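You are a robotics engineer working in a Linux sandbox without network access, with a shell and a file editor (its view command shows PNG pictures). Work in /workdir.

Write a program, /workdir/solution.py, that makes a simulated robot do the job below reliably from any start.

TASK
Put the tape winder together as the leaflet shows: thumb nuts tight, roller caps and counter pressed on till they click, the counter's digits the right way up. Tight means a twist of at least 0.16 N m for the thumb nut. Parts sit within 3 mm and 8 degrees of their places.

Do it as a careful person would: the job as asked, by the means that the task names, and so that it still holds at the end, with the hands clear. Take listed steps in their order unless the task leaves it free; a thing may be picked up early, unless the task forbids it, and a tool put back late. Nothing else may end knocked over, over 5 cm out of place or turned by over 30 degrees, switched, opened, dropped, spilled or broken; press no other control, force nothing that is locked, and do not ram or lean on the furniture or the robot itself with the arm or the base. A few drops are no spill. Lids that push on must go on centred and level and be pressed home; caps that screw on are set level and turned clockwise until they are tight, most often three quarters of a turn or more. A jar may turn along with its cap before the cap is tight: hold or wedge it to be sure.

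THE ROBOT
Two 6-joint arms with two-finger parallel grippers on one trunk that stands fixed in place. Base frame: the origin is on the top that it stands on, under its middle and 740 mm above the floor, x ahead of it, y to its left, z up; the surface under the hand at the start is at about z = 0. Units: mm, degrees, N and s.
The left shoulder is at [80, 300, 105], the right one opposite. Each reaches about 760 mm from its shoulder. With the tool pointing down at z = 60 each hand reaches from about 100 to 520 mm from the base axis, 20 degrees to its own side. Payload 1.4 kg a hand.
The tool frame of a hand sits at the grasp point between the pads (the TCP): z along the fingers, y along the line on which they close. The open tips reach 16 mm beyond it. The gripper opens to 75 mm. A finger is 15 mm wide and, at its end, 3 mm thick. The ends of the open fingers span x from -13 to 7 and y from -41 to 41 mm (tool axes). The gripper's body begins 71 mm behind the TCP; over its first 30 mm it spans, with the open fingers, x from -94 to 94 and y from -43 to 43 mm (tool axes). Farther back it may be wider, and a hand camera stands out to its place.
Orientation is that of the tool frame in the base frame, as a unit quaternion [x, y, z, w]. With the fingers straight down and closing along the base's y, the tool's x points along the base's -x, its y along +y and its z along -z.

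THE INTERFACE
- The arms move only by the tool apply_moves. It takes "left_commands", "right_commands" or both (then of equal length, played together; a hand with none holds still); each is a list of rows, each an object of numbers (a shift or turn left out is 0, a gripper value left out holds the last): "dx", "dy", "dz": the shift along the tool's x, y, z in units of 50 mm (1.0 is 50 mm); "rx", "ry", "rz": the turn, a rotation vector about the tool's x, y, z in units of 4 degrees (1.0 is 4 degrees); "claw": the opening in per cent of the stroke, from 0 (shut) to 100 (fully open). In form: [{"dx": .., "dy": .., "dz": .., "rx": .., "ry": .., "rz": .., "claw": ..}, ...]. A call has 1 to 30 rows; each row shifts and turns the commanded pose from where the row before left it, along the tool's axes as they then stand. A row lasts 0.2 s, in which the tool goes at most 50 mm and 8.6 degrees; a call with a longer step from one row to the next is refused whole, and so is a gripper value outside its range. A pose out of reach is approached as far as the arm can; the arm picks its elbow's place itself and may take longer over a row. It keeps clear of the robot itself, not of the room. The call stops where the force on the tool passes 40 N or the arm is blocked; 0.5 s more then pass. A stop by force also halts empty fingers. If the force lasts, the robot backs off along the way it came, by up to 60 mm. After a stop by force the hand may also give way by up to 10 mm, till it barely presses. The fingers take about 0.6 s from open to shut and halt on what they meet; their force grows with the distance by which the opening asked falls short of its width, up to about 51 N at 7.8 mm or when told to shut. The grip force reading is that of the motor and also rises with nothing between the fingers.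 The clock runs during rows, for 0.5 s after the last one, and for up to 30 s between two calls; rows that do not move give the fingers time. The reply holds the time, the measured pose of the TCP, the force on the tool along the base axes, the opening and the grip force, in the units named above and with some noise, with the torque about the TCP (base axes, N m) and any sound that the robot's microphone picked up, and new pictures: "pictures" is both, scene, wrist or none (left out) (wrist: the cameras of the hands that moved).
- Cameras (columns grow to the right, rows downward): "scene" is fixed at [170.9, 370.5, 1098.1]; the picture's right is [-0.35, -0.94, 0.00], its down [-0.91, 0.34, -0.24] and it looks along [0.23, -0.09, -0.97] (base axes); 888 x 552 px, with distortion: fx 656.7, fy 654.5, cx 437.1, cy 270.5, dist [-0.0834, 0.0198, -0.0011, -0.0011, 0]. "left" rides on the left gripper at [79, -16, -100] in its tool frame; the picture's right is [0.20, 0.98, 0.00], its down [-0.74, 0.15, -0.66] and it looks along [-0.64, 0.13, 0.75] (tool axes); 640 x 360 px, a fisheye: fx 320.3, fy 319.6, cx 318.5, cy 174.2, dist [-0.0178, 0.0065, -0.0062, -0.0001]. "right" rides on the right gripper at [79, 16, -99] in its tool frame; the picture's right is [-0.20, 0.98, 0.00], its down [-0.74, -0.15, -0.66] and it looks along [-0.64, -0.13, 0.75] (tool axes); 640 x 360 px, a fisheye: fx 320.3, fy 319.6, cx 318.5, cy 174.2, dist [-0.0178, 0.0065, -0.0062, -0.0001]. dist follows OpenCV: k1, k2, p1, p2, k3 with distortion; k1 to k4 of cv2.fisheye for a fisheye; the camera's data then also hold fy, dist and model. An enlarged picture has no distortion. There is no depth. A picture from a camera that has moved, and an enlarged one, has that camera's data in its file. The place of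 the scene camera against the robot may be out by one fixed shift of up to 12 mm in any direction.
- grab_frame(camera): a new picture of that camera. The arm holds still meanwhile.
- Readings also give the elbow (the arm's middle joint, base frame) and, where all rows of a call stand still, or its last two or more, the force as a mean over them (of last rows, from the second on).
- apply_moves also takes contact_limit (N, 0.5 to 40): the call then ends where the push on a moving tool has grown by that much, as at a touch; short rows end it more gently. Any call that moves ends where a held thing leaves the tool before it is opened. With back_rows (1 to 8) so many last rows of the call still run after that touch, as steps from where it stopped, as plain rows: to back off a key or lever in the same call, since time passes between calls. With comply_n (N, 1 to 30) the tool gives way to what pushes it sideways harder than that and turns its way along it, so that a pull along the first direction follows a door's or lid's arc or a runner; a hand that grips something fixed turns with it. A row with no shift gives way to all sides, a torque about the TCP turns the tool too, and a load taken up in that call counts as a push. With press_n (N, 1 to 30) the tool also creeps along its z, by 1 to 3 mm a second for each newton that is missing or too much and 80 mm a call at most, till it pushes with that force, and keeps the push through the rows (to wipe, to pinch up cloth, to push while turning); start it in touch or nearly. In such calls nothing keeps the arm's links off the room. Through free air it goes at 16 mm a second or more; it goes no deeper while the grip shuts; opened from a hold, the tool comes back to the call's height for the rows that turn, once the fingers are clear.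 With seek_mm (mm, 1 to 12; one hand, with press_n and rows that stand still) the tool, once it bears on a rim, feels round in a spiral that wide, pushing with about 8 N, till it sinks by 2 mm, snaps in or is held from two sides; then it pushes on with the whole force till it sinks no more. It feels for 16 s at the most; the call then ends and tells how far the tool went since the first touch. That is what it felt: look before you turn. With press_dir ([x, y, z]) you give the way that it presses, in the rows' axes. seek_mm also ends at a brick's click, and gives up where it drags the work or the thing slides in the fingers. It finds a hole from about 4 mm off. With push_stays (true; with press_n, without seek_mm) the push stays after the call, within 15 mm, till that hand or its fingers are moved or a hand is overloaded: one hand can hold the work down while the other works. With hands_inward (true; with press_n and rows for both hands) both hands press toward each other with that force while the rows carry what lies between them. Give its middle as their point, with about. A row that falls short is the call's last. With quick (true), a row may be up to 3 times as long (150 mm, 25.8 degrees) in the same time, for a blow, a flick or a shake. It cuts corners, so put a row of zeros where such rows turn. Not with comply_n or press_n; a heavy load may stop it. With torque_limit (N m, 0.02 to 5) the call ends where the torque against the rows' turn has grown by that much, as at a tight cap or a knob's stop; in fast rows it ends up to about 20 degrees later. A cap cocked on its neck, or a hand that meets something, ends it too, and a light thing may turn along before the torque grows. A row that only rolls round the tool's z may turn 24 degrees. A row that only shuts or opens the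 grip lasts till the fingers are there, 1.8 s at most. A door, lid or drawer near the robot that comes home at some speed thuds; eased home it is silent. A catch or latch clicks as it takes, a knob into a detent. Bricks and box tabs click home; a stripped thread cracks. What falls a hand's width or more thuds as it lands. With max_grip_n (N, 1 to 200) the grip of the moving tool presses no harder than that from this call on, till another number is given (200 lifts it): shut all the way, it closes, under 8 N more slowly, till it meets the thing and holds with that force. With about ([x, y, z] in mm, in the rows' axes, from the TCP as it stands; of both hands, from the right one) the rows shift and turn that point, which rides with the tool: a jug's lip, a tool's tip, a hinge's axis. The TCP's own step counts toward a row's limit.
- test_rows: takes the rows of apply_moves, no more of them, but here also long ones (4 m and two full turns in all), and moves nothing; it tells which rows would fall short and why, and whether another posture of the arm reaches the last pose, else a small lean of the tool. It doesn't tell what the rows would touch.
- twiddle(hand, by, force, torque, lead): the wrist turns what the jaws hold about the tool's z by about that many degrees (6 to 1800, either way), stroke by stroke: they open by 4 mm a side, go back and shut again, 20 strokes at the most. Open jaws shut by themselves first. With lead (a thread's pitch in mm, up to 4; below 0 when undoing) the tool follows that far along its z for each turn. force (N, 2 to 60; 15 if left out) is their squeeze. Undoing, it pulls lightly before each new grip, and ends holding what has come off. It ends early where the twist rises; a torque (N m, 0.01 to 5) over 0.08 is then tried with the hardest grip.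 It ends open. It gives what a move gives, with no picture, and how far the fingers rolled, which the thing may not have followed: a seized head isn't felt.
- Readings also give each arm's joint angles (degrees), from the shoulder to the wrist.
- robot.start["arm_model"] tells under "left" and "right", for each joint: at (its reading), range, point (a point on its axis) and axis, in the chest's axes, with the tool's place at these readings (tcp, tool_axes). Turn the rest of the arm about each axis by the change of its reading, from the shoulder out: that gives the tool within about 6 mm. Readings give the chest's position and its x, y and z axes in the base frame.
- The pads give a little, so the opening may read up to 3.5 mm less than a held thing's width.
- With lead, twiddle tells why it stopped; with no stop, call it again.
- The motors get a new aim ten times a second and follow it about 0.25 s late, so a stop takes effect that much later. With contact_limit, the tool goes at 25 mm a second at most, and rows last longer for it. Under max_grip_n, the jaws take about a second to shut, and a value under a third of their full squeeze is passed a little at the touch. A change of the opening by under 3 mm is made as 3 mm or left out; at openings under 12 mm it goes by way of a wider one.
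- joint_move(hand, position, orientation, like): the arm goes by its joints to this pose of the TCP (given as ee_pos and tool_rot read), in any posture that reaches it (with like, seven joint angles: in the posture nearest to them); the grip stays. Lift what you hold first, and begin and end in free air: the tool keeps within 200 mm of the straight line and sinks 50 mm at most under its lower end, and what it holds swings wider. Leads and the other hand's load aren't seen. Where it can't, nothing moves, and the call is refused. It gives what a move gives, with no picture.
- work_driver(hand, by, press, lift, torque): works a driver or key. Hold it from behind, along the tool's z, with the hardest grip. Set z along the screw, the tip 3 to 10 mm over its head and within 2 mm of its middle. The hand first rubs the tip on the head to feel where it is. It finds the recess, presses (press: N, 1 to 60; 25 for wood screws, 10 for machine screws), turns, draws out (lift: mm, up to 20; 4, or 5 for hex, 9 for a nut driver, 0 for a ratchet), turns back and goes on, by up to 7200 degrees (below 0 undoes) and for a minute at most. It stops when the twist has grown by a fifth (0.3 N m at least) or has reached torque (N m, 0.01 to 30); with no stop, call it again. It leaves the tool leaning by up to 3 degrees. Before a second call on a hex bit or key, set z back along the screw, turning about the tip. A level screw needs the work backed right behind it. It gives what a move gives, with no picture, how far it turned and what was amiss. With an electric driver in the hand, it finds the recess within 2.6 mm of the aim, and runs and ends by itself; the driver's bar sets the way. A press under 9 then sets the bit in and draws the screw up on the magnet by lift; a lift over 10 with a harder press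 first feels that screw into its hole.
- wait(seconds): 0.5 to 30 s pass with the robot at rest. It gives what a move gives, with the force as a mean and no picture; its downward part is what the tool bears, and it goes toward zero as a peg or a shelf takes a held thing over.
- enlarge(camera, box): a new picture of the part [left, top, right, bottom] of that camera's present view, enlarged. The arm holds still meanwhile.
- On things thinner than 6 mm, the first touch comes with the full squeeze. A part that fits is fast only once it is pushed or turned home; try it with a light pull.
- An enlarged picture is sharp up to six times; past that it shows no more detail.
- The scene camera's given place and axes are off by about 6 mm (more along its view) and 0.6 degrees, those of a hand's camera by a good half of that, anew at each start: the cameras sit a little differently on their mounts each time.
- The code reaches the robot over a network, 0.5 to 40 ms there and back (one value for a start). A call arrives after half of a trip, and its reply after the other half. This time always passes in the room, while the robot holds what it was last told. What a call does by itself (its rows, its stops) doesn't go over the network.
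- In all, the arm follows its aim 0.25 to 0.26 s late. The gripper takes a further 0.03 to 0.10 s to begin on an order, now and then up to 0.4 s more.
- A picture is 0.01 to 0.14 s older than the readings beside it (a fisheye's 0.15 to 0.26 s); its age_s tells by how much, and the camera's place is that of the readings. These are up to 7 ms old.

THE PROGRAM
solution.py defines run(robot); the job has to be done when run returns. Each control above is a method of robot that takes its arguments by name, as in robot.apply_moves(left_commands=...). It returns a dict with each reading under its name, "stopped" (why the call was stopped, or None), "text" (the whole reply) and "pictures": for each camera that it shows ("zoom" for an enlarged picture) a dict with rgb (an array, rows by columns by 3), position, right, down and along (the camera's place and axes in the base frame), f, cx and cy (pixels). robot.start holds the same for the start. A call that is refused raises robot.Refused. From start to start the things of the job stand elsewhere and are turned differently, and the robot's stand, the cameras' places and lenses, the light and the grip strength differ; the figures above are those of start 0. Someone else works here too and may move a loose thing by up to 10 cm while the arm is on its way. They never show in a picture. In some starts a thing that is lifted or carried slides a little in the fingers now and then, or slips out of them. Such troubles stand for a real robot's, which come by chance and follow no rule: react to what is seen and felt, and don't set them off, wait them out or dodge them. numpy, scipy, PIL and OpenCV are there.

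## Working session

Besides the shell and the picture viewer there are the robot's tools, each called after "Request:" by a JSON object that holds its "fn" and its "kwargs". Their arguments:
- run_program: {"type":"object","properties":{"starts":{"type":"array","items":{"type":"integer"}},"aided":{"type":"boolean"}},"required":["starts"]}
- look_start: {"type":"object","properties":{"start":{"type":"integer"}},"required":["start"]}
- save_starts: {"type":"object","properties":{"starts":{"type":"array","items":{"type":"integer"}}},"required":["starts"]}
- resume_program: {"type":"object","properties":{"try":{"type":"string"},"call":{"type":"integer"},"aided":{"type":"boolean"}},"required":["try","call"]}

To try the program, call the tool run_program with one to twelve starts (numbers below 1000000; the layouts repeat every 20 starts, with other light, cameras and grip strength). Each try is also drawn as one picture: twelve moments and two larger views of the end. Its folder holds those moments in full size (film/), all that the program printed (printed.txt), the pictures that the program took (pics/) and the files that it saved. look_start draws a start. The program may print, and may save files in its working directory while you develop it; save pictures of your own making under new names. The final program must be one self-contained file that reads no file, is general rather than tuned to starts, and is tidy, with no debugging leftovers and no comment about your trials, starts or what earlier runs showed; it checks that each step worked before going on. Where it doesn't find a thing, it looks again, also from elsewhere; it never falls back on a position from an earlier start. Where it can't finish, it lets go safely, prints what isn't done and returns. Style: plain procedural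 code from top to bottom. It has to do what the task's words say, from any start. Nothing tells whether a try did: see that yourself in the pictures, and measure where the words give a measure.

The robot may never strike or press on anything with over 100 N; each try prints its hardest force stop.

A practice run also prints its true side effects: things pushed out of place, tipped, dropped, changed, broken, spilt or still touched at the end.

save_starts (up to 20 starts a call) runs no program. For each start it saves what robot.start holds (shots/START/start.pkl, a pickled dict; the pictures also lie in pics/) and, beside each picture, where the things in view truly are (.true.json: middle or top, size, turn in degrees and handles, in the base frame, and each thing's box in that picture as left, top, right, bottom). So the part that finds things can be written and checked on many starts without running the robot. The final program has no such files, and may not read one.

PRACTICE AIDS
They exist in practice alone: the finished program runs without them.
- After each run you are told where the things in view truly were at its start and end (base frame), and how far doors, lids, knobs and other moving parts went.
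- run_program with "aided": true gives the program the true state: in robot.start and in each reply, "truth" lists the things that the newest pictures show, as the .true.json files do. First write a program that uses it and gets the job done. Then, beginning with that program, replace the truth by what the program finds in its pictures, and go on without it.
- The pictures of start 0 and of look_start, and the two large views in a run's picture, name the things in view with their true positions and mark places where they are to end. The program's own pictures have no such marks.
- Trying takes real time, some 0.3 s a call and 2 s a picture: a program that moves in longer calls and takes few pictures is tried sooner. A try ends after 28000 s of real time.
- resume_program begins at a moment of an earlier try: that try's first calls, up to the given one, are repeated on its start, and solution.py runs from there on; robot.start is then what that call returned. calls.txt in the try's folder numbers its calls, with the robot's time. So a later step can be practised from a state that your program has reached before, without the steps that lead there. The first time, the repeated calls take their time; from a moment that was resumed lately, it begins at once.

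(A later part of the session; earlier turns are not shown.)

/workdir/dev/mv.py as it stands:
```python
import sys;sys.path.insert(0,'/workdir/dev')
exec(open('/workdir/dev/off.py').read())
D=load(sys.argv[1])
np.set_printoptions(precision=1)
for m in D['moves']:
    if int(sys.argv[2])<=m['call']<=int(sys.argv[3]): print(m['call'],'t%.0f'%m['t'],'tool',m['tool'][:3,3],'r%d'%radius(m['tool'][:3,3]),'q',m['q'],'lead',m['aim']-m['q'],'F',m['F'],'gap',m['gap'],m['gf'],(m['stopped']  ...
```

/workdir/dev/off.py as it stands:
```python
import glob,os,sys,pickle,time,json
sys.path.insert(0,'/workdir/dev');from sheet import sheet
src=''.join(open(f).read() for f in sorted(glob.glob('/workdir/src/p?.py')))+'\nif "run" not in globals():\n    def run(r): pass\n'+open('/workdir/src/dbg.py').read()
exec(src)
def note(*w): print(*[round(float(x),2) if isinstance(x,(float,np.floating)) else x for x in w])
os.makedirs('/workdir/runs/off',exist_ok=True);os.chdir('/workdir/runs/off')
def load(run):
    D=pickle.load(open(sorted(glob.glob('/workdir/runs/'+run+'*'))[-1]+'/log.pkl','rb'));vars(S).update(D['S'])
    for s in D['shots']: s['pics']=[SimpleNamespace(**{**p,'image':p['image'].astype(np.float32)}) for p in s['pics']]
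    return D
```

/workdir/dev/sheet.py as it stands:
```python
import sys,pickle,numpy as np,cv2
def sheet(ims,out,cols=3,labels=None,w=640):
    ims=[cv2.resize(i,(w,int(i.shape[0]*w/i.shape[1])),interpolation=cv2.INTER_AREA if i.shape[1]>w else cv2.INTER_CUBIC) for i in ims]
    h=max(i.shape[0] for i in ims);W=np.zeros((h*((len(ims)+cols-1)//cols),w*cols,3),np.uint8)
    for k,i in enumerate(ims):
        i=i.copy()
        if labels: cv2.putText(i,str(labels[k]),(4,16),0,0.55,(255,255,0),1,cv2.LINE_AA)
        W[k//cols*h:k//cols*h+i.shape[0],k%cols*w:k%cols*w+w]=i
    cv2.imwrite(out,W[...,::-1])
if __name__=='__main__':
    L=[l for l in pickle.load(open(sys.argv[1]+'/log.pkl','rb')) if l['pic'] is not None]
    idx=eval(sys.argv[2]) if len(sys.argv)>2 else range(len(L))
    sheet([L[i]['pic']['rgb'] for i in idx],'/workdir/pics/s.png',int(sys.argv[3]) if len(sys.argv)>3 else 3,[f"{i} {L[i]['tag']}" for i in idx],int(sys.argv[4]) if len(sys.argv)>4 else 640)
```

```bash
cd /workdir; grep 'RESULT\|finger' runs/032_start9/log.txt | sed 's/np.float64//g' | cut -c1-150
```

```text
[115] finger [ 0.74  0.67 -0.13] [2.4, 0.9, 4.4]
[117] finger [ 0.04  3.   -0.08] [4.3, -0.2, 4.0]
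[118] RESULT 35 -90 4 r 646.92 finger [-7.69  9.21] part [-6.75  8.89]
[125] finger [-3.92 -0.85 -0.16] [-0.9, 0.0, 4.2]
[127] finger [0.38 2.01 0.13] [5.5, 1.5, 3.3]
[128] RESULT 45 -90 4 r 642.2 finger [-2.69  9.71] part [-2.78  9.94]
[135] finger [-3.08  0.15 -0.67] [-1.5, 0.0, 4.4]
[137] finger [-1.3   6.2  -0.98] [3.6, 0.6, 2.1]
[138] RESULT 50 -90 4 r 640.83 finger [-5.2  12.88] part [-0.18  0.43]
[145] finger [-2.01  2.82 -1.6 ] [-4.8, -1.1, 4.1]
[147] finger [ 0.25  3.64 -1.3 ] [3.4, 0.3, 3.3]
[148] RESULT 55 -90 4 r 641.97 finger [-4.73  7.64] part [-1.95  0.87]
[156] finger [-2.13 -0.75 -1.55] [-0.6, 0.1, 4.2]
[158] finger [ 0.34  0.73 -0.99] [4.6, -1.4, 3.6]
[159] RESULT 35 90 4 r 642.59 finger [-4.51  8.36] part [-3.46  7.59]
[166] finger [-4.64  0.55 -0.62] [-1.9, -0.3, 5.5]
[168] finger [-0.48  1.75 -0.59] [4.6, -0.9, 3.8]
[169] RESULT 45 90 4 r 642.24 finger [-2.81  8.04] part [-2.68  7.73]
[176] finger [-3.72 -1.82 -0.94] [-1.2, 0.8, 5.4]
[178] finger [-3.79  8.39 -0.92] [0.8, -0.3, 4.3]
[179] RESULT 50 90 4 r 641.93 finger [-7.04 17.04] part [-1.32  2.1 ]
[186] finger [-4.38 -1.39 -2.28] [-2.6, 0.0, 6.1]
[188] finger [-2.67  7.75 -2.53] [4.7, 0.4, 4.7]
[189] RESULT 50 90 6 r 640.84 finger [-5.25 15.97] part [-0.65  1.37]
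[197] finger [-5.44 -2.55 -1.52] [-1.3, -0.7, 5.7]
[199] finger [ 0.66 -5.08 -1.79] [3.9, -0.3, 4.4]
[200] RESULT 50 -90 6 r 641.08 finger [-0.88  4.3 ] part [-1.25  3.8 ]
[207] finger [-4.58 -0.87 -1.16] [-1.9, -0.4, 3.3]
[209] finger [-1.3   4.76 -0.94] [4.7, 0.0, 4.3]
[210] RESULT 50 -70 4 r 640.7 finger [-3.71 12.46] part [-0.69  0.37]
[217] finger [-3.99  0.09 -0.75] [-4.3, -0.4, 4.0]
[219] finger [-0.16 -0.64 -0.65] [3.7, -1.2, 3.9]
[220] RESULT 45 -55 4 r 640.6 finger [-3.15  6.11] part [-2.5   5.55]
[227] finger [-1.01 -0.8   0.17] [-1.4, -0.5, 3.6]
[229] finger [-0.56  7.57 -0.32] [3.4, 0.1, 1.8]
[230] RESULT 50 -90 2.5 r 640.33 finger [-6.53 15.2 ] part [-0.3   0.85]
```

```bash
cd /workdir; d=$(ls -d runs/030_start12*); grep -n 'TROUBLE\|=====' $d/log.txt | cut -c1-110; grep -v 'settle\|found\|stops so far: [0-9]*$' $d/log.txt | sed 's/np.float64//g' | awk '/drag 45 -90/{c++} c>=1' | cut -c1-170 | head -90
```

```text
20:[56] ===== counter None
51:[90] ===== lower flange None
101:[144] ===== lower flange None
114:[168] TROUBLE the lower flange was not where it had been
127:[194] TROUBLE the lower flange was not where it had been
144:[224] TROUBLE the lower flange was not where it had been
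167:[258] TROUBLE stopped in row 7 (left hand): the held thing left the tool; the commanded pose is now the me
172:[300] TROUBLE the lower flange was not where it had been
173:[301] TROUBLE the hand cannot rise there
174:[302] TROUBLE the hand cannot rise there
175:[303] TROUBLE the hand cannot rise there
[186] drag 45 -90 [-142.45   -2.77    0.  ]
[190] loose lower flange [770.94 427.68   2.95] moved [ 9.45 13.63  3.06] 0.07 0.3
[194] TROUBLE the lower flange was not where it had been
[196] plan lower flange None inf
[199] tray [684.31 437.57   0.     0.     0.    48.  ] 0.74
[199] drag 45 -90 [-134.61  -34.73    0.  ]
[203] loose lower flange [780.7  437.83   0.53] moved [ 8.39  0.26 -2.03] 0.73 0.28
[205] finger [ 0.97 -1.98 -2.44] [-0.8, -0.1, 2.3]
[206] finger [-0.25 -1.32 -4.4 ] [5.4, 1.3, 2.9]
[207] loose lower flange [764.3  431.11  -0.42] moved [18.55  1.46 -0.94] 0.85 0.29
[208] finger [ 0.94 -2.12 -3.79] [6.3, 1.2, 2.6]
[209] loose lower flange [751.13 426.    -0.02] moved [19.23  4.34  0.4 ] 0.86 0.28
[210] finger [ 1.07 -1.37 -3.55] [4.6, 0.6, 1.3]
[211] loose lower flange [741.92 420.87   3.5 ] moved [24.35  2.69  3.53] 0.32 0.29
[213] plan lower flange None inf
[216] tray [653.57 430.19   0.     0.     0.    42.  ] 0.68
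[216] drag 35 -90 [-113.99  -17.67    0.  ]
[220] loose lower flange [714.76 429.65   0.89] moved [-2.81 11.46  0.91] 0.06 1.43
[224] TROUBLE the lower flange was not where it had been
[226] plan lower flange None inf
[229] tray [656.8  426.43   0.     0.     0.    45.  ] 0.68
[229] drag 40 -90 [-140.43  -24.18    0.  ]
[233] loose lower flange [750.11 427.53   0.83] moved [ 9.31  1.11 -2.83] 0.72 0.3
[235] finger [-2.97  0.76 -2.05] [-1.4, -0.2, 3.7]
[236] finger [ 0.68 -0.79 -1.56] [6.4, 1.7, 3.9]
[237] loose lower flange [731.17 422.61  -0.21] moved [ 5.26  1.5  -1.05] 0.77 0.28
[238] finger [ 0.42 -2.19 -0.98] [4.7, 1.2, 4.0]
[239] loose lower flange [704.07 416.76   0.46] moved [1.3  0.29 0.67] 0.78 0.29
[240] finger [ 0.99 -0.88 -0.67] [5.2, 0.6, 2.6]
[241] loose lower flange [677.48 413.57   0.85] moved [0.91 0.23 0.39] 0.76 0.27
[242] finger [-0.19 -1.35 -0.41] [4.0, 0.3, 3.2]
[243] loose lower flange [649.13 408.36   0.97] moved [0.98 0.27 0.12] 0.76 0.28
[244] finger [-0.44 -2.11 -0.1 ] [3.5, 0.5, 2.8]
[245] loose lower flange [621.58 402.84   1.41] moved [0.73 0.1  0.44] 0.76 0.28
[247] plan lower flange ((-9.622481560964879), 28, 0) 8.69
[252] loose lower flange [620.16 403.65   0.09] moved [-1.42  0.8  -1.31] 0.76 0.29
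[254] loose lower flange [619.86 404.07  -0.  ] moved [-0.3   0.42 -0.1 ] 0.95 0.28
[254] grasp miss [-1.9   1.16 -0.97 -0.07 -0.36  0.21]
[255] gap 23.2 24 27.9
[257] held lower flange [ 0.05  0.   -0.21  0.02 -0.19 -0.  ] 0.86
[258]    >> apply_moves {} | stopped in row 7 (left hand): the held thing left the tool; the commanded pose is now the measured one
[258] TROUBLE stopped in row 7 (left hand): the held thing left the tool; the commanded pose is now the measured one
[277] plan lower flange ((7.069997266211571), 22, 0) 3.44
[281] loose lower flange [599.73 368.38   7.29] moved [-5.56  0.75  2.78] 0.19 0.31
[300] TROUBLE the lower flange was not where it had been
[301] TROUBLE the hand cannot rise there
[302] TROUBLE the hand cannot rise there
[303] TROUBLE the hand cannot rise there
[305] real s 570.9 sim t 481.9
```

```bash
cd /workdir; d=$(ls -d runs/030_start10*); grep -n 'TROUBLE\|=====' $d/log.txt | cut -c1-130 | head -24; sed -n 20,75p $d/log.txt| grep -v 'settle\|found\|stops so far: [0-9]*$' | sed 's/np.float64//g' | cut -c1-170
```

```text
21:[56] ===== counter None
44:[82] ===== lower flange None
69:[109] ===== lower flange None
74:[114] TROUBLE stopped in row 2 (left hand): the force on the tool passed its limit at 40 N (the readings are from after the sto
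84:[121] TROUBLE stopped in row 2 (left hand): the force on the tool passed its limit at 40 N (the readings are from after the sto
94:[128] TROUBLE stopped in row 2 (left hand): the force on the tool passed its limit at 40 N (the readings are from after the sto
110:[141] TROUBLE the lower flange was not where it had been
186:[190] ===== empty core None
271:[239] ===== full roll None
349:[290] ===== upper flange None
395:[318] ===== crank flange None
432:[341] TROUBLE the crank flange was not seen at its place
445:[356] TROUBLE the hand cannot rise there
460:[376] TROUBLE the hand cannot rise there
475:[396] TROUBLE the hand cannot rise there
490:[416] TROUBLE the hand cannot rise there
505:[436] TROUBLE the hand cannot rise there
520:[456] TROUBLE the hand cannot rise there
535:[476] TROUBLE the hand cannot rise there
[56] ===== counter None
[56] plan counter ((-43.790041551331), 16, 0) 14.16
[60] loose counter [537.92 407.26   6.15] moved [-0.19  0.73 -0.51] 0.9 0.4
[62] loose counter [537.82 406.93   5.52] moved [-0.1  -0.33 -0.63] 0.99 0.59
[62] grasp miss [-0.72  0.01  2.07 -0.37 -0.3   0.14]
[63] gap 39.3 40 32.0
[65] held counter [-0.21  0.46 -0.33  0.17  0.19  0.1 ] 0.94
[68] base [ 0.38 -0.17  0.51  0.15 -0.06 -0.13] 0.82
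[68] held? [ 0.14 -0.08 -0.14 -0.23 -0.19  0.09] 0.92
[70] base [-0.11 -0.31  0.06  0.16 -0.18  0.14] 0.78
[70] held? [ 0.17 -0.1  -0.19 -0.31 -0.22  0.04] 0.93
[70] line up [ 0.1   8.08 -4.29] askew 0.5
[72] base [ 0.37  0.33  0.02  0.19 -0.14 -0.06] 0.78
[72] held? [ 0.19 -0.13 -0.12 -0.25 -0.24  0.1 ] 0.89
[72] line up [ 0.19  8.15 -0.6 ] askew 0.27
[73] lowered [ 0.24 -1.3   1.26 -1.51 -0.89 -0.01] inside 5.5 [1.9, 0.7, 1.7]
[76] press 10 [0.3, 0.2, 10.7] [ 2.59 -2.34 -1.47 -0.66 -0.33 -0.11]
[77] press 16 [-0.5, 0.4, 16.4] [ 3.79 -3.26 -3.23 -1.1  -0.41 -0.13]
[78]    >> apply_moves {} | heard: snap
[78] press 21 [0.2, 1.0, 21.0] [ 3.79 -5.31 -6.29 -1.42 -0.6  -0.13]
[82] base [-0.15  0.83  0.79  0.29  0.01 -0.05] 0.85
[82] on seat counter [ 0.36 -1.26  0.4   0.33 -0.49 -0.37] 0.99 0.68
[82] ===== lower flange None
[82] plan lower flange ((-16.420822607435106), 31, 0) 10.15
[86] loose lower flange [642.36 335.77   6.96] moved [ 5.41 -0.32  0.85] 0.77 0.37
[88] loose lower flange [640.96 335.31   5.62] moved [-1.4  -0.46 -1.34] 0.89 0.39
[90] grasp miss [-1.52  1.03 -0.81 -0.2  -0.89 -0.03]
[91] gap 23.4 24 31.7
[93] held lower flange [-0.44  0.08 -0.35  0.18 -0.82  0.  ] 0.87
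[96] base [ 0.25 -0.67 -1.52 -0.19  0.03  0.17] 0.83
[96] held? [-0.02 -0.03 -0.02 -0.    0.02 -0.  ] 0.85
[98] base [ 0.22 -0.04 -0.04 -0.11  0.05 -0.  ] 0.85
[98] held? [-0.02 -0.03 -0.01  0.01  0.02 -0.  ] 0.84
[98] line up [-1.57  5.35 -4.93] askew 0.95
[102] base [ 0.18  0.07 -0.32 -0.24  0.07 -0.11] 0.84
[102] held? [-0.03 -0.02 -0.01  0.02  0.04  0.  ] 0.87
[102] line up [ 0.47  4.76 -0.05] askew 0.33
[103] lowered [  0.74  -2.06  40.59  -2.2    0.64 140.24] inside 47.5 [-2.4, 1.1, -0.3]
[104] down [  0.91  -0.44  20.65  -0.6    0.5  140.02] [1.9, -0.5, 0.7]
[105] down [  0.66  -0.71   0.75  -0.64   0.36 140.34] [1.9, 0.4, 1.1]
[109] base [-0.15 -0.29  0.21 -0.2   0.02 -0.04] 0.81
[109] on seat lower flange [ 0.38 -0.35  0.47 -0.01 -0.03 -0.  ] 0.68 0.37
[109] ===== lower flange None
[109] plan lower flange None inf
[112] tray [639.49 430.08   0.     0.     0.    48.  ] 0.65
[112] drag 35 -90 [-118.14  -34.36    0.  ]
[114]    >> apply_moves {} | stops so far: 1, the hardest at 40 N / stopped in row 2 (left hand): the force on the tool passed its limit at 40 N (the readings are from af
[114] TROUBLE stopped in row 2 (left hand): the force on the tool passed its limit at 40 N (the readings are from after the stop); the commanded pose is now the measured 
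[115]    >> apply_moves {} | stops so far: 1, the hardest at 40 N
```

```bash
cd /workdir; python3 dev/mv.py 030_start10 108 116; d=$(ls -d runs/030_start10*); sed -n 95,112p $d/log.txt| grep -v 'settle\|found\|stops so far: [0-9, a-zN]*$' | sed 's/np.float64//g' | cut -c1-170;  sed -n 395,446p $d/log.txt| grep -v 'settle\|found\|stops so far: [0-9, a-zN]*$' | sed 's/np.float64//g' | cut -c1-170
```

```text
108 t182 tool [464.2 295.6  79.4] r404 q [  1.5  13.4 101.6  30.5  92.1   8.6] lead [ 0.1 -1.3 -0.1  0.4  0.   0. ] F [0.3, -0.8, -2.2] gap 36.3 0.0 
110 t189 tool [573.3 395.  170.4] r522 q [-10.5  48.2  26.9  68.9  88.4   2.3] lead [-0.3  3.5 -5.2  3.4 -0.5 -0.5] F [-7.8, -2.6, -3.5] gap 36.3 0.1 
111 t189 tool [570.7 394.6 159.9] r519 q [-10.5  49.7  26.   70.4  88.4   2.3] lead [-0.3  2.  -4.3  1.9 -0.5 -0.5] F [-15.6, -3.1, -9.1] gap 36.3 0.0 
113 t191 tool [561.4 392.9 132.2] r509 q [-10.5  50.9  29.2  71.2  88.4   2.2] lead [-0.3  0.8 -7.5  1.1 -0.5 -0.4] F [-21.3, -3.8, -13.0] gap 0.0 38.4 
114 t192 tool [563.1 392.9 122.7] r511 q [-10.6  51.8  29.7  70.6  88.4   4.4] lead [ -5.1   7.2  11.3 -30.8  -3.3  84.4] F [9.3, 2.5, 3.6] gap 0.0 0.0 stopped in row 2 (left hand): the force 
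115 t193 tool [561.  394.7 117.8] r509 q [-10.9  52.7  29.   71.5  88.3   4.4] lead [ 0.3 -0.9  0.7 -0.9  0.1 -0.1] F [6.8, 0.7, 2.0] gap 0.0 0.0 
116 t194 tool [520.4 386.6 164.5] r468 q [-10.9  38.5  43.4  70.3  88.3   4.3] lead [-0.1  0.7 -0.4  0.1 -0.   0.1] F [6.8, 1.1, 4.0] gap 0.0 0.0 
[130] plan lower flange None inf
[133] tray [751.49 374.08   0.     0.     0.    45.  ] 0.77
[133] drag 35 -90 [-48.61 -48.     0.  ]
[134]    >> apply_moves {'max_grip_n': 200} | stops so far: 4, the hardest at 40 N / stopped in row 2 (left hand): the force on the tool passed its limit at 40 N (the rea
[137] loose lower flange [718.18 422.19   6.28] moved [-1.31  0.1  -0.65] 0.03 0.47
[141] TROUBLE the lower flange was not where it had been
[318] ===== crank flange None
[318] plan crank flange ((-44.569290816791906), 16, 0) 6.45
[322] loose crank flange [241.81 -87.51  11.08] moved [-3.89  3.02  3.01] 0.78 1.17
[324] loose crank flange [241.09 -87.9   10.97] moved [-0.72 -0.38 -0.11] 0.85 1.22
[325] grasp miss [-0.64 -1.08  0.9   0.1  -0.77 -0.12]
[326] gap 23.1 24 26.3
[328] held crank flange [ 0.08  0.22  0.13  1.32 -0.49 -0.35] 0.88
[331] base [-0.98 -0.19  0.95  0.08 -0.09  0.04] 0.83
[331] held? [-0.02  0.04 -0.11 -0.05  0.1   0.09] 0.8
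[333] base [ 0.36  0.16  0.16  0.06 -0.07 -0.05] 0.84
[333] held? [-0.03  0.04 -0.11 -0.03  0.11  0.09] 0.81
[333] line up [-0.27  6.27 -2.44] askew 0.62
[335] base [ 0.64  0.56 -0.26  0.14 -0.1  -0.05] 0.81
[335] held? [-0.03  0.05 -0.12 -0.04  0.1   0.04] 0.82
[335] line up [-0.13  6.38  0.73] askew 0.19
[336] lowered [ 0.31 -1.63 17.75 -2.81 -1.05  0.17] inside 24.3 [-3.3, 1.5, -1.1]
[337] down [ 0.41 -0.77  0.06 -0.52 -0.14  0.  ] [0.8, -0.4, 4.1]
[341] base [-0.27 -0.38  0.37  0.12 -0.06  0.1 ] 0.82
[341] on seat crank flange [ 0.15 -0.14  0.04  0.05  0.15 -0.16] 0.83 1.81
[341] TROUBLE the crank flange was not seen at its place
[347] base [-0.84 -0.7  -0.36 -0.09  0.02  0.11] 0.82
[347] on seat crank flange [ 0.1  -0.22  0.28  0.24  0.19 -0.07] 0.81 1.67
[356] TROUBLE the hand cannot rise there
```

View /workdir/runs/030_start10/film.png

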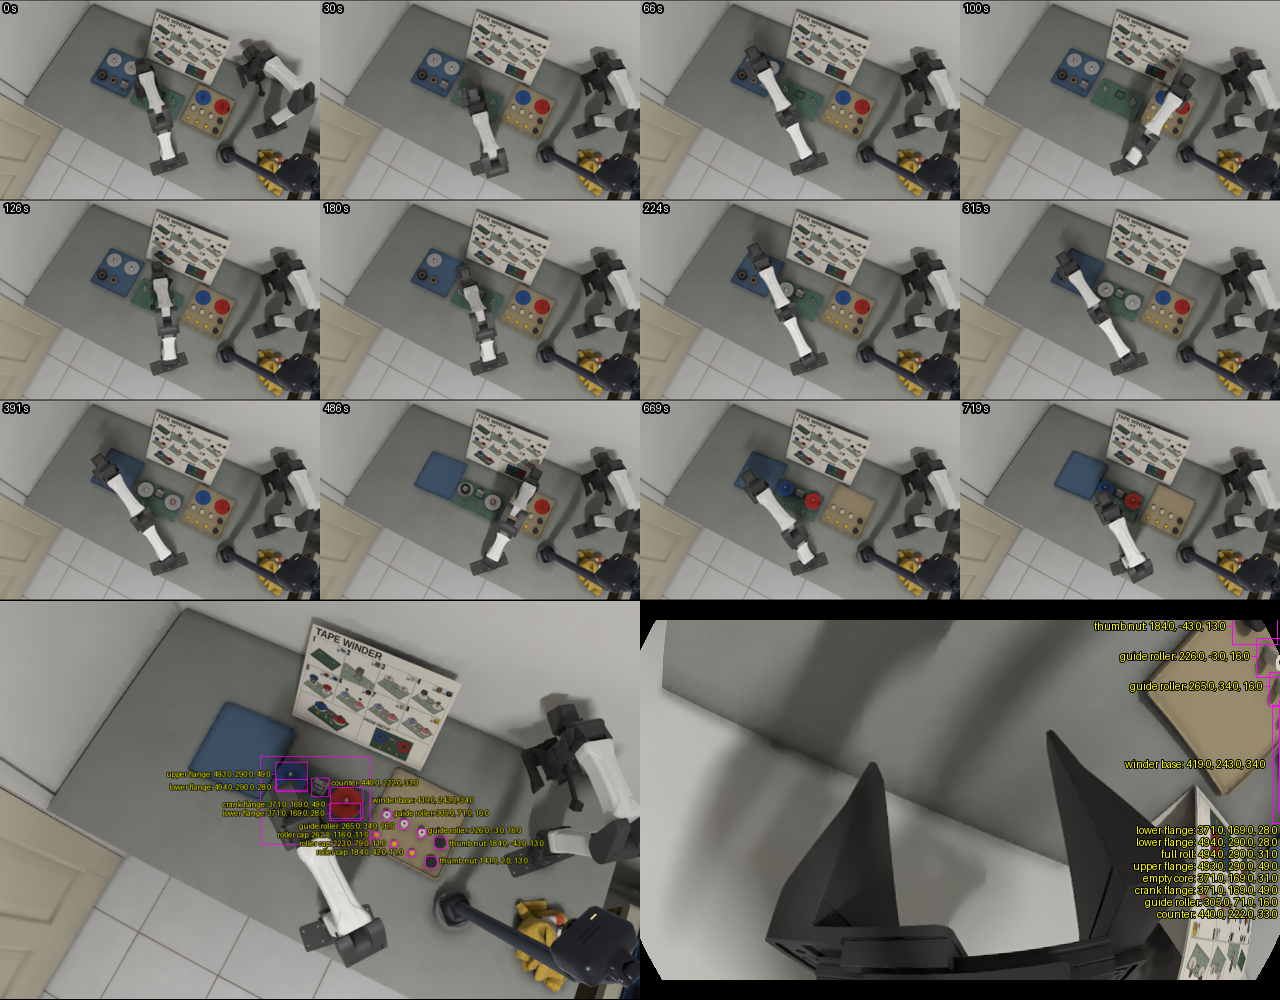

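```bash
cd /workdir; python3 - <<'E'
import sys;sys.path.insert(0,'/workdir/dev')
exec(open('/workdir/dev/off.py').read())
np.set_printoptions(precision=1)
for run in ('030_start10','030_start9','030_start12','030_start13'):
    D=load(run);print(run)
    n=0
    for m in D['moves']:
        if m['aim'][2]<27 and not m['stopped'] and n<9:
            n+=1;print(m['call'],'tool',m['tool'][:3,3],'aim',m['aim'],'lead',m['aim']-m['q'],'F',m['F'])
E
```

```text
030_start10
51 tool [585.2 359.5 171.4] aim [-6.7 51.8 23.  70.7 88.8  1.8] lead [-0.3  2.4 -1.8  2.1  0.5  0.6] F [-7.5, -0.9, -3.2]
52 tool [576.3 359.9 146. ] aim [-6.7 51.8 23.  70.7 88.8  1.8] lead [-0.2  0.9 -3.7  0.5  0.5  0.6] F [-3.7, -1.4, -2.6]
110 tool [573.3 395.  170.4] aim [-10.8  51.7  21.8  72.3  87.8   1.8] lead [-0.3  3.5 -5.2  3.4 -0.5 -0.5] F [-7.8, -2.6, -3.5]
111 tool [570.7 394.6 159.9] aim [-10.8  51.7  21.8  72.3  87.8   1.8] lead [-0.3  2.  -4.3  1.9 -0.5 -0.5] F [-15.6, -3.1, -9.1]
113 tool [561.4 392.9 132.2] aim [-10.8  51.7  21.8  72.3  87.8   1.8] lead [-0.3  0.8 -7.5  1.1 -0.5 -0.4] F [-21.3, -3.8, -13.0]
117 tool [574.6 395.  179.4] aim [-9.9 51.7 21.8 72.3 88.5  1.8] lead [ 0.6  0.8  2.1 -0.3  0.2 -0.4] F [-5.0, -0.3, -1.3]
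118 tool [574.6 394.  158.9] aim [-9.9 51.7 21.8 72.3 88.5  1.8] lead [ 0.5  0.8 -2.4  1.6  0.2 -0.4] F [-4.2, -0.1, -2.4]
120 tool [561.5 389.  128.1] aim [-9.9 51.7 21.8 72.3 88.5  1.8] lead [ 0.2  0.9 -8.6  1.6  0.2 -0.4] F [-28.6, -5.6, -17.9]
124 tool [578.3 393.7 194.5] aim [-10.1  51.7  21.8  72.3  88.8   1.8] lead [ 0.1  3.3 -0.   2.3  0.4 -0.4] F [-1.5, -1.3, -0.6]
030_start9
58 tool [589.7 400.6  87.2] aim [-15.3  62.2  21.8  78.   75.1 -56.2] lead [-4.3  4.5 -5.4  0.8 -1.3 -4.2] F [-2.9, -1.7, -1.2]
59 tool [592.6 439.8  80.2] aim [-15.3  62.2  21.8  78.   75.1 -56.2] lead [-0.2  0.9 -0.2  0.  -0.3 -0.3] F [-0.4, -0.7, 1.2]
60 tool [592.5 439.7  79.7] aim [-15.3  62.2  21.8  78.   75.1 -56.2] lead [-0.2  0.6  0.3 -0.3 -0.3 -0.4] F [-3.2, -1.2, -0.7]
107 tool [572.  352.1 158.5] aim [-6.3 51.2 22.5 80.5 90.   3.6] lead [-0.5 -0.6  0.6 -0.4  0.6  0.4] F [2.5, 0.2, 1.3]
108 tool [572.  352.1 158.5] aim [-6.3 51.2 22.5 80.5 90.   3.6] lead [-0.5 -0.6  0.6 -0.4  0.6  0.4] F [0.1, -1.1, 0.2]
110 tool [571.6 354.  161.2] aim [-6.3 51.2 22.5 80.5 90.   3.6] lead [-0.3  1.  -2.   1.1  0.4  0.3] F [-2.0, -0.1, -0.5]
125 tool [646.4 407.3  56.7] aim [-11.3  63.8  26.6  57.8  83.3  -6.2] lead [ 0.1  0.8 -0.6  0.1  0.1  0.2] F [-0.7, -0.1, 0.4]
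126 tool [646.5 407.3  57.7] aim [-11.3  63.8  26.6  57.8  83.3  -6.2] lead [ 0.1  0.9 -0.6  0.1  0.1  0.1] F [0.8, 0.3, 0.8]
190 tool [595.9 405.5 156.5] aim [-11.1  50.9  26.3  70.7  89.4   2.9] lead [ 0.   0.2 -0.7  0.4 -0.1  0. ] F [1.9, 0.3, 0.1]
030_start12
51 tool [589.6 399.2 158.4] aim [-10.3  52.7  23.2  72.7  92.    0. ] lead [-0.1  2.6 -4.   1.5 -0.3  0. ] F [0.4, -0.8, 0.5]
52 tool [593.3 399.9 160.3] aim [-10.3  52.7  23.2  72.7  92.    0. ] lead [-0.1  0.9 -0.5  0.3 -0.3  0. ] F [-5.4, -1.6, -2.1]
145 tool [587.4 400.6 163.8] aim [-11.2  51.8  24.1  73.4  92.    0.9] lead [-0.5  1.3 -1.3  0.7  0.3  0.4] F [-3.6, -0.6, -2.0]
146 tool [588.1 402.  162.7] aim [-11.2  51.8  24.1  73.4  92.    0.9] lead [-0.4  1.  -1.   0.7  0.3  0.4] F [-4.6, -0.1, -2.0]
148 tool [587.5 403.4 161.7] aim [-11.2  51.8  24.1  73.4  92.    0.9] lead [-0.2  0.9 -1.   0.6  0.3  0.4] F [-0.6, -0.3, -0.1]
165 tool [701.1 419.5 103.4] aim [-15.5  62.7  24.8  51.9  88.2  86.6] lead [-0.3  0.6 -2.9  1.6 -0.2 -0.3] F [3.9, 0.7, 0.2]
170 tool [571.6 393.3 180.9] aim [-10.3  49.5  21.4  78.9  91.5   0.3] lead [-0.   1.2 -3.3  2.3 -0.  -0. ] F [0.1, -0.5, 0.1]
192 tool [600.6 385.4 160.9] aim [-8.5 52.5 21.9 72.5 92.  -0. ] lead [ 0.5 -0.4 -0.1  0.2  0.6 -0.5] F [0.5, 0.6, 0.1]
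193 tool [600.6 385.4 160.8] aim [-8.5 52.5 21.9 72.5 92.  -0. ] lead [ 0.5 -0.5  0.2  0.1  0.6 -0.5] F [-1.4, 0.2, -1.3]
030_start13
52 tool [585.4 428.3 154.2] aim [-13.8  52.7  23.2  70.2  90.3  -2.7] lead [-0.3 -1.4  3.3 -1.5  0.   0.3] F [-5.0, -0.8, -1.4]
53 tool [582.7 427.6 136.9] aim [-13.8  52.7  23.2  70.2  90.3  -2.7] lead [-0.3 -1.6  0.1 -0.7  0.   0.2] F [6.6, 1.5, 1.1]
187 tool [534.5 518.  159.6] aim [-24.9  52.   22.7  74.3  90.3  -1.8] lead [-0.3  2.2 -3.5  1.9  0.3  0.3] F [-6.3, -2.7, -3.8]
188 tool [534.9 518.2 160.2] aim [-24.9  52.   22.7  74.3  90.3  -1.8] lead [-0.3  1.9 -2.8  1.6  0.3  0.3] F [0.1, -0.9, 1.0]
189 tool [535.2 518.3 160.7] aim [-24.9  52.   22.7  74.3  90.3  -1.8] lead [-0.3  1.8 -2.5  1.5  0.3  0.3] F [-3.3, -2.3, -2.5]
191 tool [535.3 518.7 160.8] aim [-24.9  52.   22.7  74.3  90.3  -1.8] lead [-0.3  1.5 -1.9  1.2  0.2  0.3] F [-3.6, -2.0, -2.6]
```

```bash
cd /workdir; d=$(ls -d runs/030_start13*); grep -n 'TROUBLE\|=====' $d/log.txt | cut -c1-80 | tr '\n' ';'; echo; grep -v 'settle\|found\|stops so far: [0-9, a-zN]*$' $d/log.txt | tail -48 | head -36 | sed 's/np.float64//g' | cut -c1-150; python3 - <<'E'
import pickle
s=pickle.load(open('/workdir/shots/0/start.pkl','rb'))
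print([ (j['range']) for j in s['arm_model']['left']['joints']] if 'joints' in s['arm_model']['left'] else s['arm_model']['left'])
E
```

```text
20:[57] ===== counter None;46:[86] ===== lower flange None;69:[111] ===== lower flange None;107:[159] ===== empty core None;130:[186] ===== full roll None;164:[234] ===== upper flange None;187:[261] ===== crank flange None;205:[284] ===== thumb nut None;289:[481] ===== thumb nut None;361:[644] ===== guide roller None;383:[668] ===== guide roller None;404:[691] ===== guide roller None;427:[716] ===== roller cap None;457:[750] ===== roller cap None;485:[781] ===== roller cap None;489:[788] TROUBLE the hand cannot rise there;490:[808] TROUBLE the hand cannot rise there;491:[828] TROUBLE the hand cannot rise there;492:[848] TROUBLE the hand cannot rise there;493:[868] TROUBLE the hand cannot rise there;494:[888] TROUBLE the hand cannot rise there;495:[908] TROUBLE the hand cannot rise there;496:[928] TROUBLE the hand cannot rise there;
[737] held? [-0.03 -0.11 -0.11  0.08  0.06  0.  ] 0.79
[739] base [ 0.14 -0.9   0.26 -0.38  0.14  0.04] 0.8
[739] held? [ 0.02 -0.12 -0.15  0.04  0.    0.  ] 0.82
[739] line up [ 0.32  8.41 -0.91] askew 0.19
[740] lowered [  0.79  -0.12   2.02  -2.53   0.82 149.88] inside 6.9 [-2.0, -0.9, 0.1]
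[743] press 10 [0.4, -0.3, 11.3] [ -0.28  -0.46  -1.78   0.03   0.01 149.9 ]
[744] press 16 [-1.3, 0.4, 17.1] [  0.04  -0.09  -3.07   0.    -0.1  149.92]
[745] press 21 [0.1, 0.3, 23.6] [  0.19   0.05  -3.87   0.    -0.1  149.91]
[746]    >> apply_moves {} | heard: snap
[746] press 26 [2.8, 1.7, 26.5] [  1.44  -0.73  -6.65  -0.39   0.01 149.8 ]
[750] base [ 0.68 -0.12 -0.37 -0.29 -0.    0.31] 0.7
[750] on seat roller cap [ 0.09  0.4  -0.51  0.18  0.38 -0.  ] 0.85 0.33
[750] ===== roller cap None
[750] plan roller cap ((-60.753460972800035), 16, 0) 0.16
[754] loose roller cap [156.03 128.33   6.16] moved [-0.59  0.87  1.17] 0.88 0.44
[756] loose roller cap [156.71 129.     6.49] moved [0.68 0.67 0.33] 0.93 0.76
[760] grasp miss [-0.91  1.34  0.43  0.   -1.24  0.23]
[761] gap 14.8 16 32.9
[763] held roller cap [ 0.43 -0.06 -0.11 -0.86 -2.27 -0.  ] 0.95
[766] base [-1.16  0.23  0.22 -0.17  0.14 -0.19] 0.85
[766] held? [-0.15 -0.19 -0.09  0.04 -0.13 -0.  ] 0.86
[768] base [-0.19  0.25 -0.51 -0.25  0.27 -0.12] 0.85
[768] held? [-0.11 -0.21 -0.06  0.07 -0.24 -0.  ] 0.93
[768] line up [-0.26 10.09 -3.21] askew 0.46
[770] base [ 0.06  0.05  0.06 -0.23  0.31  0.1 ] 0.86
[770] held? [-0.12 -0.23 -0.08  0.05 -0.19  0.  ] 0.89
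[770] line up [-0.16  7.59 -0.17] askew 0.31
[771] lowered [  0.26  -0.84   0.78  -3.11   1.22 139.69] inside 6.9 [-1.7, -1.1, 3.4]
[774] press 10 [-1.3, 0.6, 11.1] [  1.36  -1.3   -0.57  -0.52   0.25 139.58]
[775] press 16 [2.3, 0.7, 17.5] [  1.93  -1.33  -1.35  -0.63   0.31 139.55]
[776] press 21 [0.8, 0.6, 21.3] [  4.15  -2.49  -3.3   -1.23   0.53 139.53]
[777]    >> apply_moves {} | heard: snap
[777] press 26 [2.2, 1.1, 26.0] [  4.87  -3.5   -8.02  -2.33   0.92 139.55]
[781] base [-0.18 -0.04 -0.4  -0.35  0.31  0.04] 0.89
[781] on seat roller cap [ 0.04 -0.11 -0.31  0.45  0.5   0.  ] 0.85 0.32
[781] ===== roller cap None
{'at': [0.52, 24.95, 0.0, 78.12, 77.27, 89.41, 0.64], 'range': [[-148.0, 173.0], [-88.0, 118.0], [0.0, 0.0], [2.0, 175.0], [-88.0, 88.0], [2.0, 178.0], [-118.0, 118.0]], 'point': [[60.0, 300.0, -40.9], [80.0, 299.8, 0.0], [80.0, 299.8, 0.0], [191.3, 298.8, 239.4], [443.5, 296.5, 242.5], [482.6, 296.2, 168.2], [442.9, 296.2, 133.2]], 'axis': [[0.0, 0.0, -1.0], [0.0091, 1.0, 0.0], [0.0, 0.0, 0.0], [0.0091, 1.0, 0.0], [0.0091, 1.0, 0.0], [0.9999, -0.0091, -0.0058], [0.0059, 0.0102, 0.9999]], 'slides': [False, False, False, False, False, False, False], 'tcp': [398.1, 294.7, 2.4], 'tool_axes': [[-1.0, -0.0022, 0.0059], [-0.0022, 0.9999, -0.0102], [-0.0059, -0.0102, -0.9999]]}
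```

```bash
cd /workdir; grep 'real s' runs/030*/log.txt runs/032*/log.txt; for d in runs/030*; do stat -c '%w %y %n' $d/solution.py $d/film.png $d/ck5*.pkl | cut -c12-19,48-55,72-; done | head -14; d=$(ls -d runs/030_start13*); awk '{print $2}' $d/calls.txt | sort | uniq -c | sort -rn | head -5; head -3 $d/calls.txt; for f in $(ls -tr $d/ck*.pkl); do echo -n "$(basename $f) $(stat -c %y $f | cut -c12-19); "; done
```

```text
runs/030_start10/log.txt:[478] real s 933.91 sim t 718.8
runs/030_start12/log.txt:[305] real s 570.9 sim t 481.9
runs/030_start13/log.txt:[930] real s 3876.61 sim t 1760.9
runs/030_start9/log.txt:[403] real s 759.45 sim t 639.1
runs/032_start9/log.txt:[232] real s 356.96 sim t 305.5
00:30:1300:30:13 runs/030_start10/solution.py
00:46:0500:00:00 runs/030_start10/film.png
00:31:4900:31:49 runs/030_start10/ck56.pkl
00:30:1500:30:15 runs/030_start12/solution.py
00:40:0100:00:00 runs/030_start12/film.png
00:31:5900:31:59 runs/030_start12/ck56.pkl
00:30:1400:30:14 runs/030_start13/solution.py
01:35:2900:00:00 runs/030_start13/film.png
00:31:5600:31:56 runs/030_start13/ck57.pkl
00:30:1500:30:15 runs/030_start9/solution.py
00:43:1900:00:00 runs/030_start9/film.png
00:31:5700:31:57 runs/030_start9/ck56.pkl
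      2 994.4
      2 993.0
      2 987.8
      2 982.0
      2 979.9
1 1.7 s apply_moves
2 4.6 s apply_moves
3 5.3 s joint_move
ck57.pkl 00:31:56; ck86.pkl 00:32:52; ck111.pkl 00:33:41; ck159.pkl 00:35:43; ck186.pkl 00:36:55; ck234.pkl 00:38:57; ck261.pkl 00:40:36; ck284.pkl 00:42:11; ck481.pkl 01:05:59; ck644.pkl 01:24:54; ck668.pkl 01:26:03; ck691.pkl 01:27:15; ck716.pkl 01:28:35; ck750.pkl 01:30:19; ck781.pkl 01:32:03; 
```

```bash
cd /workdir; python3 - <<'E'
import glob,re,numpy as np,collections
n=0
col=collections.defaultdict(list)
for f in sorted(glob.glob('runs/0[23]*/log.txt')):
    L=open(f).read().replace('np.float64','').split('\n')
    for l in L:
        g=re.match(r'\[\d+\] held ([a-z ]+) \[(.*?)\] ([\d.]+)',l)
        if g:
            v=np.array(g.group(2).split(),float)
            if np.linalg.norm(v[:3])>2 or np.abs(v[3:]).max()>4.5 or float(g.group(3))<.6: print(f.split('/')[1],l)
        if re.match(r'\[\d+\] gap',l): n+=1
        g=re.match(r'\[\d+\] (?:loose|on seat) ([a-z ]+) \[.*\] ([\d.]+) ([\d.]+)$',l)
        if g and float(g.group(2))>.6: col[g.group(1)].append(float(g.group(3)))
print('grasps',n)
for k,v in col.items(): print(k,len(v),np.round(np.percentile(v,[50,90,100]),2))
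E
grep found runs/030_start13/log.txt | cut -c1-100
python3 - <<'E'
import sys;sys.path.insert(0,'/workdir/dev')
exec(open('/workdir/dev/off.py').read())
np.set_printoptions(precision=1)
R=[]
for run in ('030_start10','030_start9','030_start12','030_start13','031','032'):
    D=load(run);calls=[l.split()[-1] for l in open(sorted(glob.glob('/workdir/runs/'+run+'*'))[-1]+'/calls.txt')]
    for m in D['moves']:
        if 0<m['call']<=len(calls) and calls[m['call']-1]=='joint_move': R.append((m['aim'][2],abs(m['aim']-m['q'])[1:4].max(),np.linalg.norm(m['F'])))
R=np.array(R)
for a,b in((15,24),(24,27),(27,30),(30,35),(35,40),(40,50),(50,70),(70,170)):
    r=R[(R[:,0]>=a)&(R[:,0]<b)]
    if len(r): print(a,b,len(r),r[:,1].mean().round(1),r[:,1].max().round(1),r[:,2].mean().round(1),r[:,2].max().round(1))
E
```

```text
022_start4 [143] held empty core [ 1.05  0.2   2.71  0.2  -0.37 -0.  ] 0.88
027_start4 [294] held thumb nut [-1.85 -1.12  0.76 -0.25 -0.06 -0.  ] 0.87
027_start4 [358] held thumb nut [-2.2  -2.    0.62 -0.25 -0.06 -0.  ] 0.84
027_start4 [366] held thumb nut [-3.01 -2.    0.66 -0.26  0.31  0.  ] 0.82
028_start4 [417] held thumb nut [-2.56 -1.9  -0.   -0.08  0.39  0.  ] 0.85
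030_start10 [268] held full roll [ 2.09  0.28  3.13  0.35 -0.74 -0.  ] 0.85
030_start12 [69] held counter [-0.22 -1.66  1.65 -4.05  1.06  1.41] 0.92
030_start12 [120] held lower flange [ 0.22 -0.06 -7.12 -0.06 -0.71  0.  ] 0.79
030_start13 [66] held counter [-0.01 -1.89 -0.02 -4.53  0.8   1.46] 0.93
030_start13 [353] held thumb nut [-2.05 -1.61  0.57  0.02  0.32  0.  ] 0.79
030_start13 [441] held thumb nut [-1.99 -1.81  0.34 -0.15  0.45  0.  ] 0.82
030_start13 [618] held thumb nut [-2.03 -1.61 -0.1   0.8   0.01  0.  ] 0.82
030_start13 [626] held thumb nut [-3.02 -1.02  0.3   0.18  0.49  0.  ] 0.83
030_start13 [734] held roller cap [ -0.53  -0.09   0.32  -0.99 -16.12  -0.09] 0.9
030_start9 [66] held counter [ 1.21 -0.12  0.72  0.12 -1.29 -1.53] 0.36
030_start9 [69] held counter [ 1.74 -1.34  1.04  0.17 -2.41 -1.11] 0.38
030_start9 [75] held counter [ 1.67 -1.03  0.9   0.21 -2.22 -1.35] 0.43
030_start9 [81] held counter [ 1.69 -0.95  0.84  0.24 -2.26 -1.39] 0.44
030_start9 [87] held counter [ 2.41  1.08 -0.24  0.09 -6.82  1.68] 0.53
grasps 39
counter 16 [0.72 1.13 1.18]
lower flange 123 [0.29 0.37 0.39]
full roll 29 [0.33 0.4  0.49]
empty core 10 [0.78 1.   1.19]
upper flange 10 [0.99 1.11 1.25]
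crank flange 12 [1.12 1.64 1.81]
thumb nut 8 [0.29 0.32 0.33]
guide roller 9 [0.29 0.74 1.16]
roller cap 9 [0.6  1.52 2.37]
[48] found full roll [657.97 575.66   2.11] 0.0 0.96
[48] found empty core [601.74 519.69   4.26] -0.0 0.96
[48] found lower flange [648.04 396.23   3.67] 0.03 0.75
[48] found counter [550.25 467.9    4.28] -134.63 0.83
[48] found lower flange [731.58 481.06   4.24] 0.06 0.7
[51] found crank flange [229.29  -7.04   6.39] -137.37 0.92
[51] found upper flange [318.44  73.87   5.04] -0.05 0.91
[51] found guide roller [238.76 117.51   4.45] -0.0 0.99
[51] found guide roller [198.31  81.33   5.62] -0.01 0.95
[51] found guide roller [278.54 154.13   4.45] -0.0 0.91
[51] found thumb nut [155.28  41.61   5.36] -0.02 0.79
[51] found roller cap [156.62 127.46   4.99] -0.0 0.79
[51] found roller cap [236.5  200.15   4.42] -0.0 0.79
[51] found roller cap [197.06 163.65   3.21] 0.05 0.71
[51] found thumb nut [113.39  88.39   5.86] 0.09 0.62
15 24 17 1.7 4.3 5.1 18.3
24 27 7 0.9 1.2 2.9 5.0
27 30 21 1.2 2.3 3.4 8.6
30 35 32 1.1 2.1 4.3 9.3
35 40 12 1.2 2.3 4.9 10.9
40 50 28 1.1 1.6 2.9 8.4
50 70 24 0.8 1.3 3.4 7.8
70 170 178 0.7 1.5 2.5 7.0
```

```bash
cd /workdir; sed -n 485,490p runs/030_start13/log.txt | cut -c1-150; python3 dev/mv.py 030_start13 782 792 | cut -c1-150;  sed -n 427,436p runs/030_start13/log.txt | cut -c1-150; python3 - <<'E'
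import sys;sys.path.insert(0,'/workdir/dev')
from sheet import sheet
import cv2,glob
sheet([cv2.imread(glob.glob('/workdir/shots/%d/pics/*scene.png'%i)[0])[...,::-1] for i in (1,3,5,6,7,8,11,14,15,16,17,19)],'/workdir/pics/s.png',4,None,400)
E
```

```text
[781] ===== roller cap None
[781] plan roller cap (np.float64(-29.498258937747494), 16, 0) 0.53
[785] loose roller cap [236.23 200.43   5.19] moved [-0.26  0.29  0.77] 0.84 1.31
[787] loose roller cap [236.2  200.28   5.53] moved [-0.04 -0.15  0.34] 0.81 2.37
[788] TROUBLE the hand cannot rise there
[808] TROUBLE the hand cannot rise there
782 t1584 tool [367.6 347.5 101.5] r311 q [ -8.    6.3 102.4  55.4  90.8  -3.3] lead [ 0.1 -0.6 -0.9  0.5 -0.  -0. ] F [-0.2, -0.2, -0.7] gap 33.4 0.1
783 t1588 tool [232.9 201.2  54.6] r199 q [ 29.3 -19.6 136.   45.2  89.4  -1.9] lead [ 0.6 -0.8  0.9 -0.7 -0.2 -0.2] F [3.8, -1.2, 2.1] gap 33.4 0.0 
784 t1588 tool [231.7 201.5  53.8] r198 q [ 29.3 -19.7 136.3  45.2  89.2  -2. ] lead [ 0.6 -0.7  0.6 -0.7 -0.1 -0.1] F [1.4, -1.2, 0.9] gap 33.4 0.0 
786 t1590 tool [231.  203.1  29.2] r196 q [ 29.7 -17.8 140.8  39.2  89.9  -2.4] lead [-0.3  0.5  0.7 -1.  -0.3 -0.1] F [-0.2, 0.1, 0.6] gap 33.4 0.1 
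788 t1592 tool [230.7 203.8  70.2] r195 q [ 29.6 -20.8 133.2  49.6  89.9  -2.6] lead [ 0.2 -0.2 -0.7  0.5  0.   0.1] F [1.1, 0.2, 0.3] gap 33.4 0.0 
789 t1593 tool [230.4 203.5  70.1] r195 q [ 29.7 -20.9 133.2  49.5  89.9  -2.5] lead [-0.1  0.  -0.   0.  -0.  -0. ] F [-1.1, 0.1, 0.0] gap 33.4 0.0 
790 t1594 tool [229.1 204.9 111. ] r193 q [ 29.6 -21.8 124.5  59.4  89.9  -2.5] lead [ 0.1 -0.4 -0.5  0.1 -0.1 -0.1] F [0.0, 0.7, -2.1] gap 33.4 0.0 
791 t1598 tool [357.6 316.8 171.8] r298 q [-3.2  1.6 91.6 68.2 89.9 -2. ] lead [-0.5  0.6 -0.4  0.5 -0.4  0.4] F [-3.5, -0.8, -1.9] gap 33.4 0.1 
792 t1598 tool [357.6 316.6 171.9] r298 q [-3.1  1.6 91.6 68.2 90.  -1.9] lead [-0.5  0.6 -0.4  0.5 -0.4  0.3] F [-1.0, -0.7, -0.9] gap 33.4 0.1 
[716] ===== roller cap None
[716] plan roller cap (np.float64(-44.850955756109734), 16, 0) 0.48
[720] loose roller cap [196.35 164.29   5.22] moved [-0.71  0.64  2.01] 0.9 0.43
[721]    >> apply_moves {} | left hand out of reach, approached as far as the arm can: row 5 (row 5: the arm would meet the robot's body; short by 3.0
[722] loose roller cap [196.08 163.91   5.68] moved [-0.27 -0.37  0.46] 0.88 0.65
[723]    settle [-0.69 12.66 -4.98] -> [-2.55  7.23 -6.8 ] [ 0.02  0.17  0.   -0.5   0.    0.  ]
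[724]    settle [-2.55  7.23 -6.8 ] -> [-1.3   6.71 -4.51] [-0.22  0.25  0.   -0.5   0.    0.  ]
[725]    settle [-1.3   6.71 -4.51] -> [-2.19  6.47 -3.16] [-0.22  0.47  0.   -0.5   0.    0.  ]
[726]    settle [-2.19  6.47 -3.16] -> [-0.9   6.6  -3.24] [-0.32  0.5   0.   -0.5   0.    0.  ]
[727] loose roller cap [196.13 164.09   5.72] moved [0.05 0.18 0.03] 0.89 0.6
```

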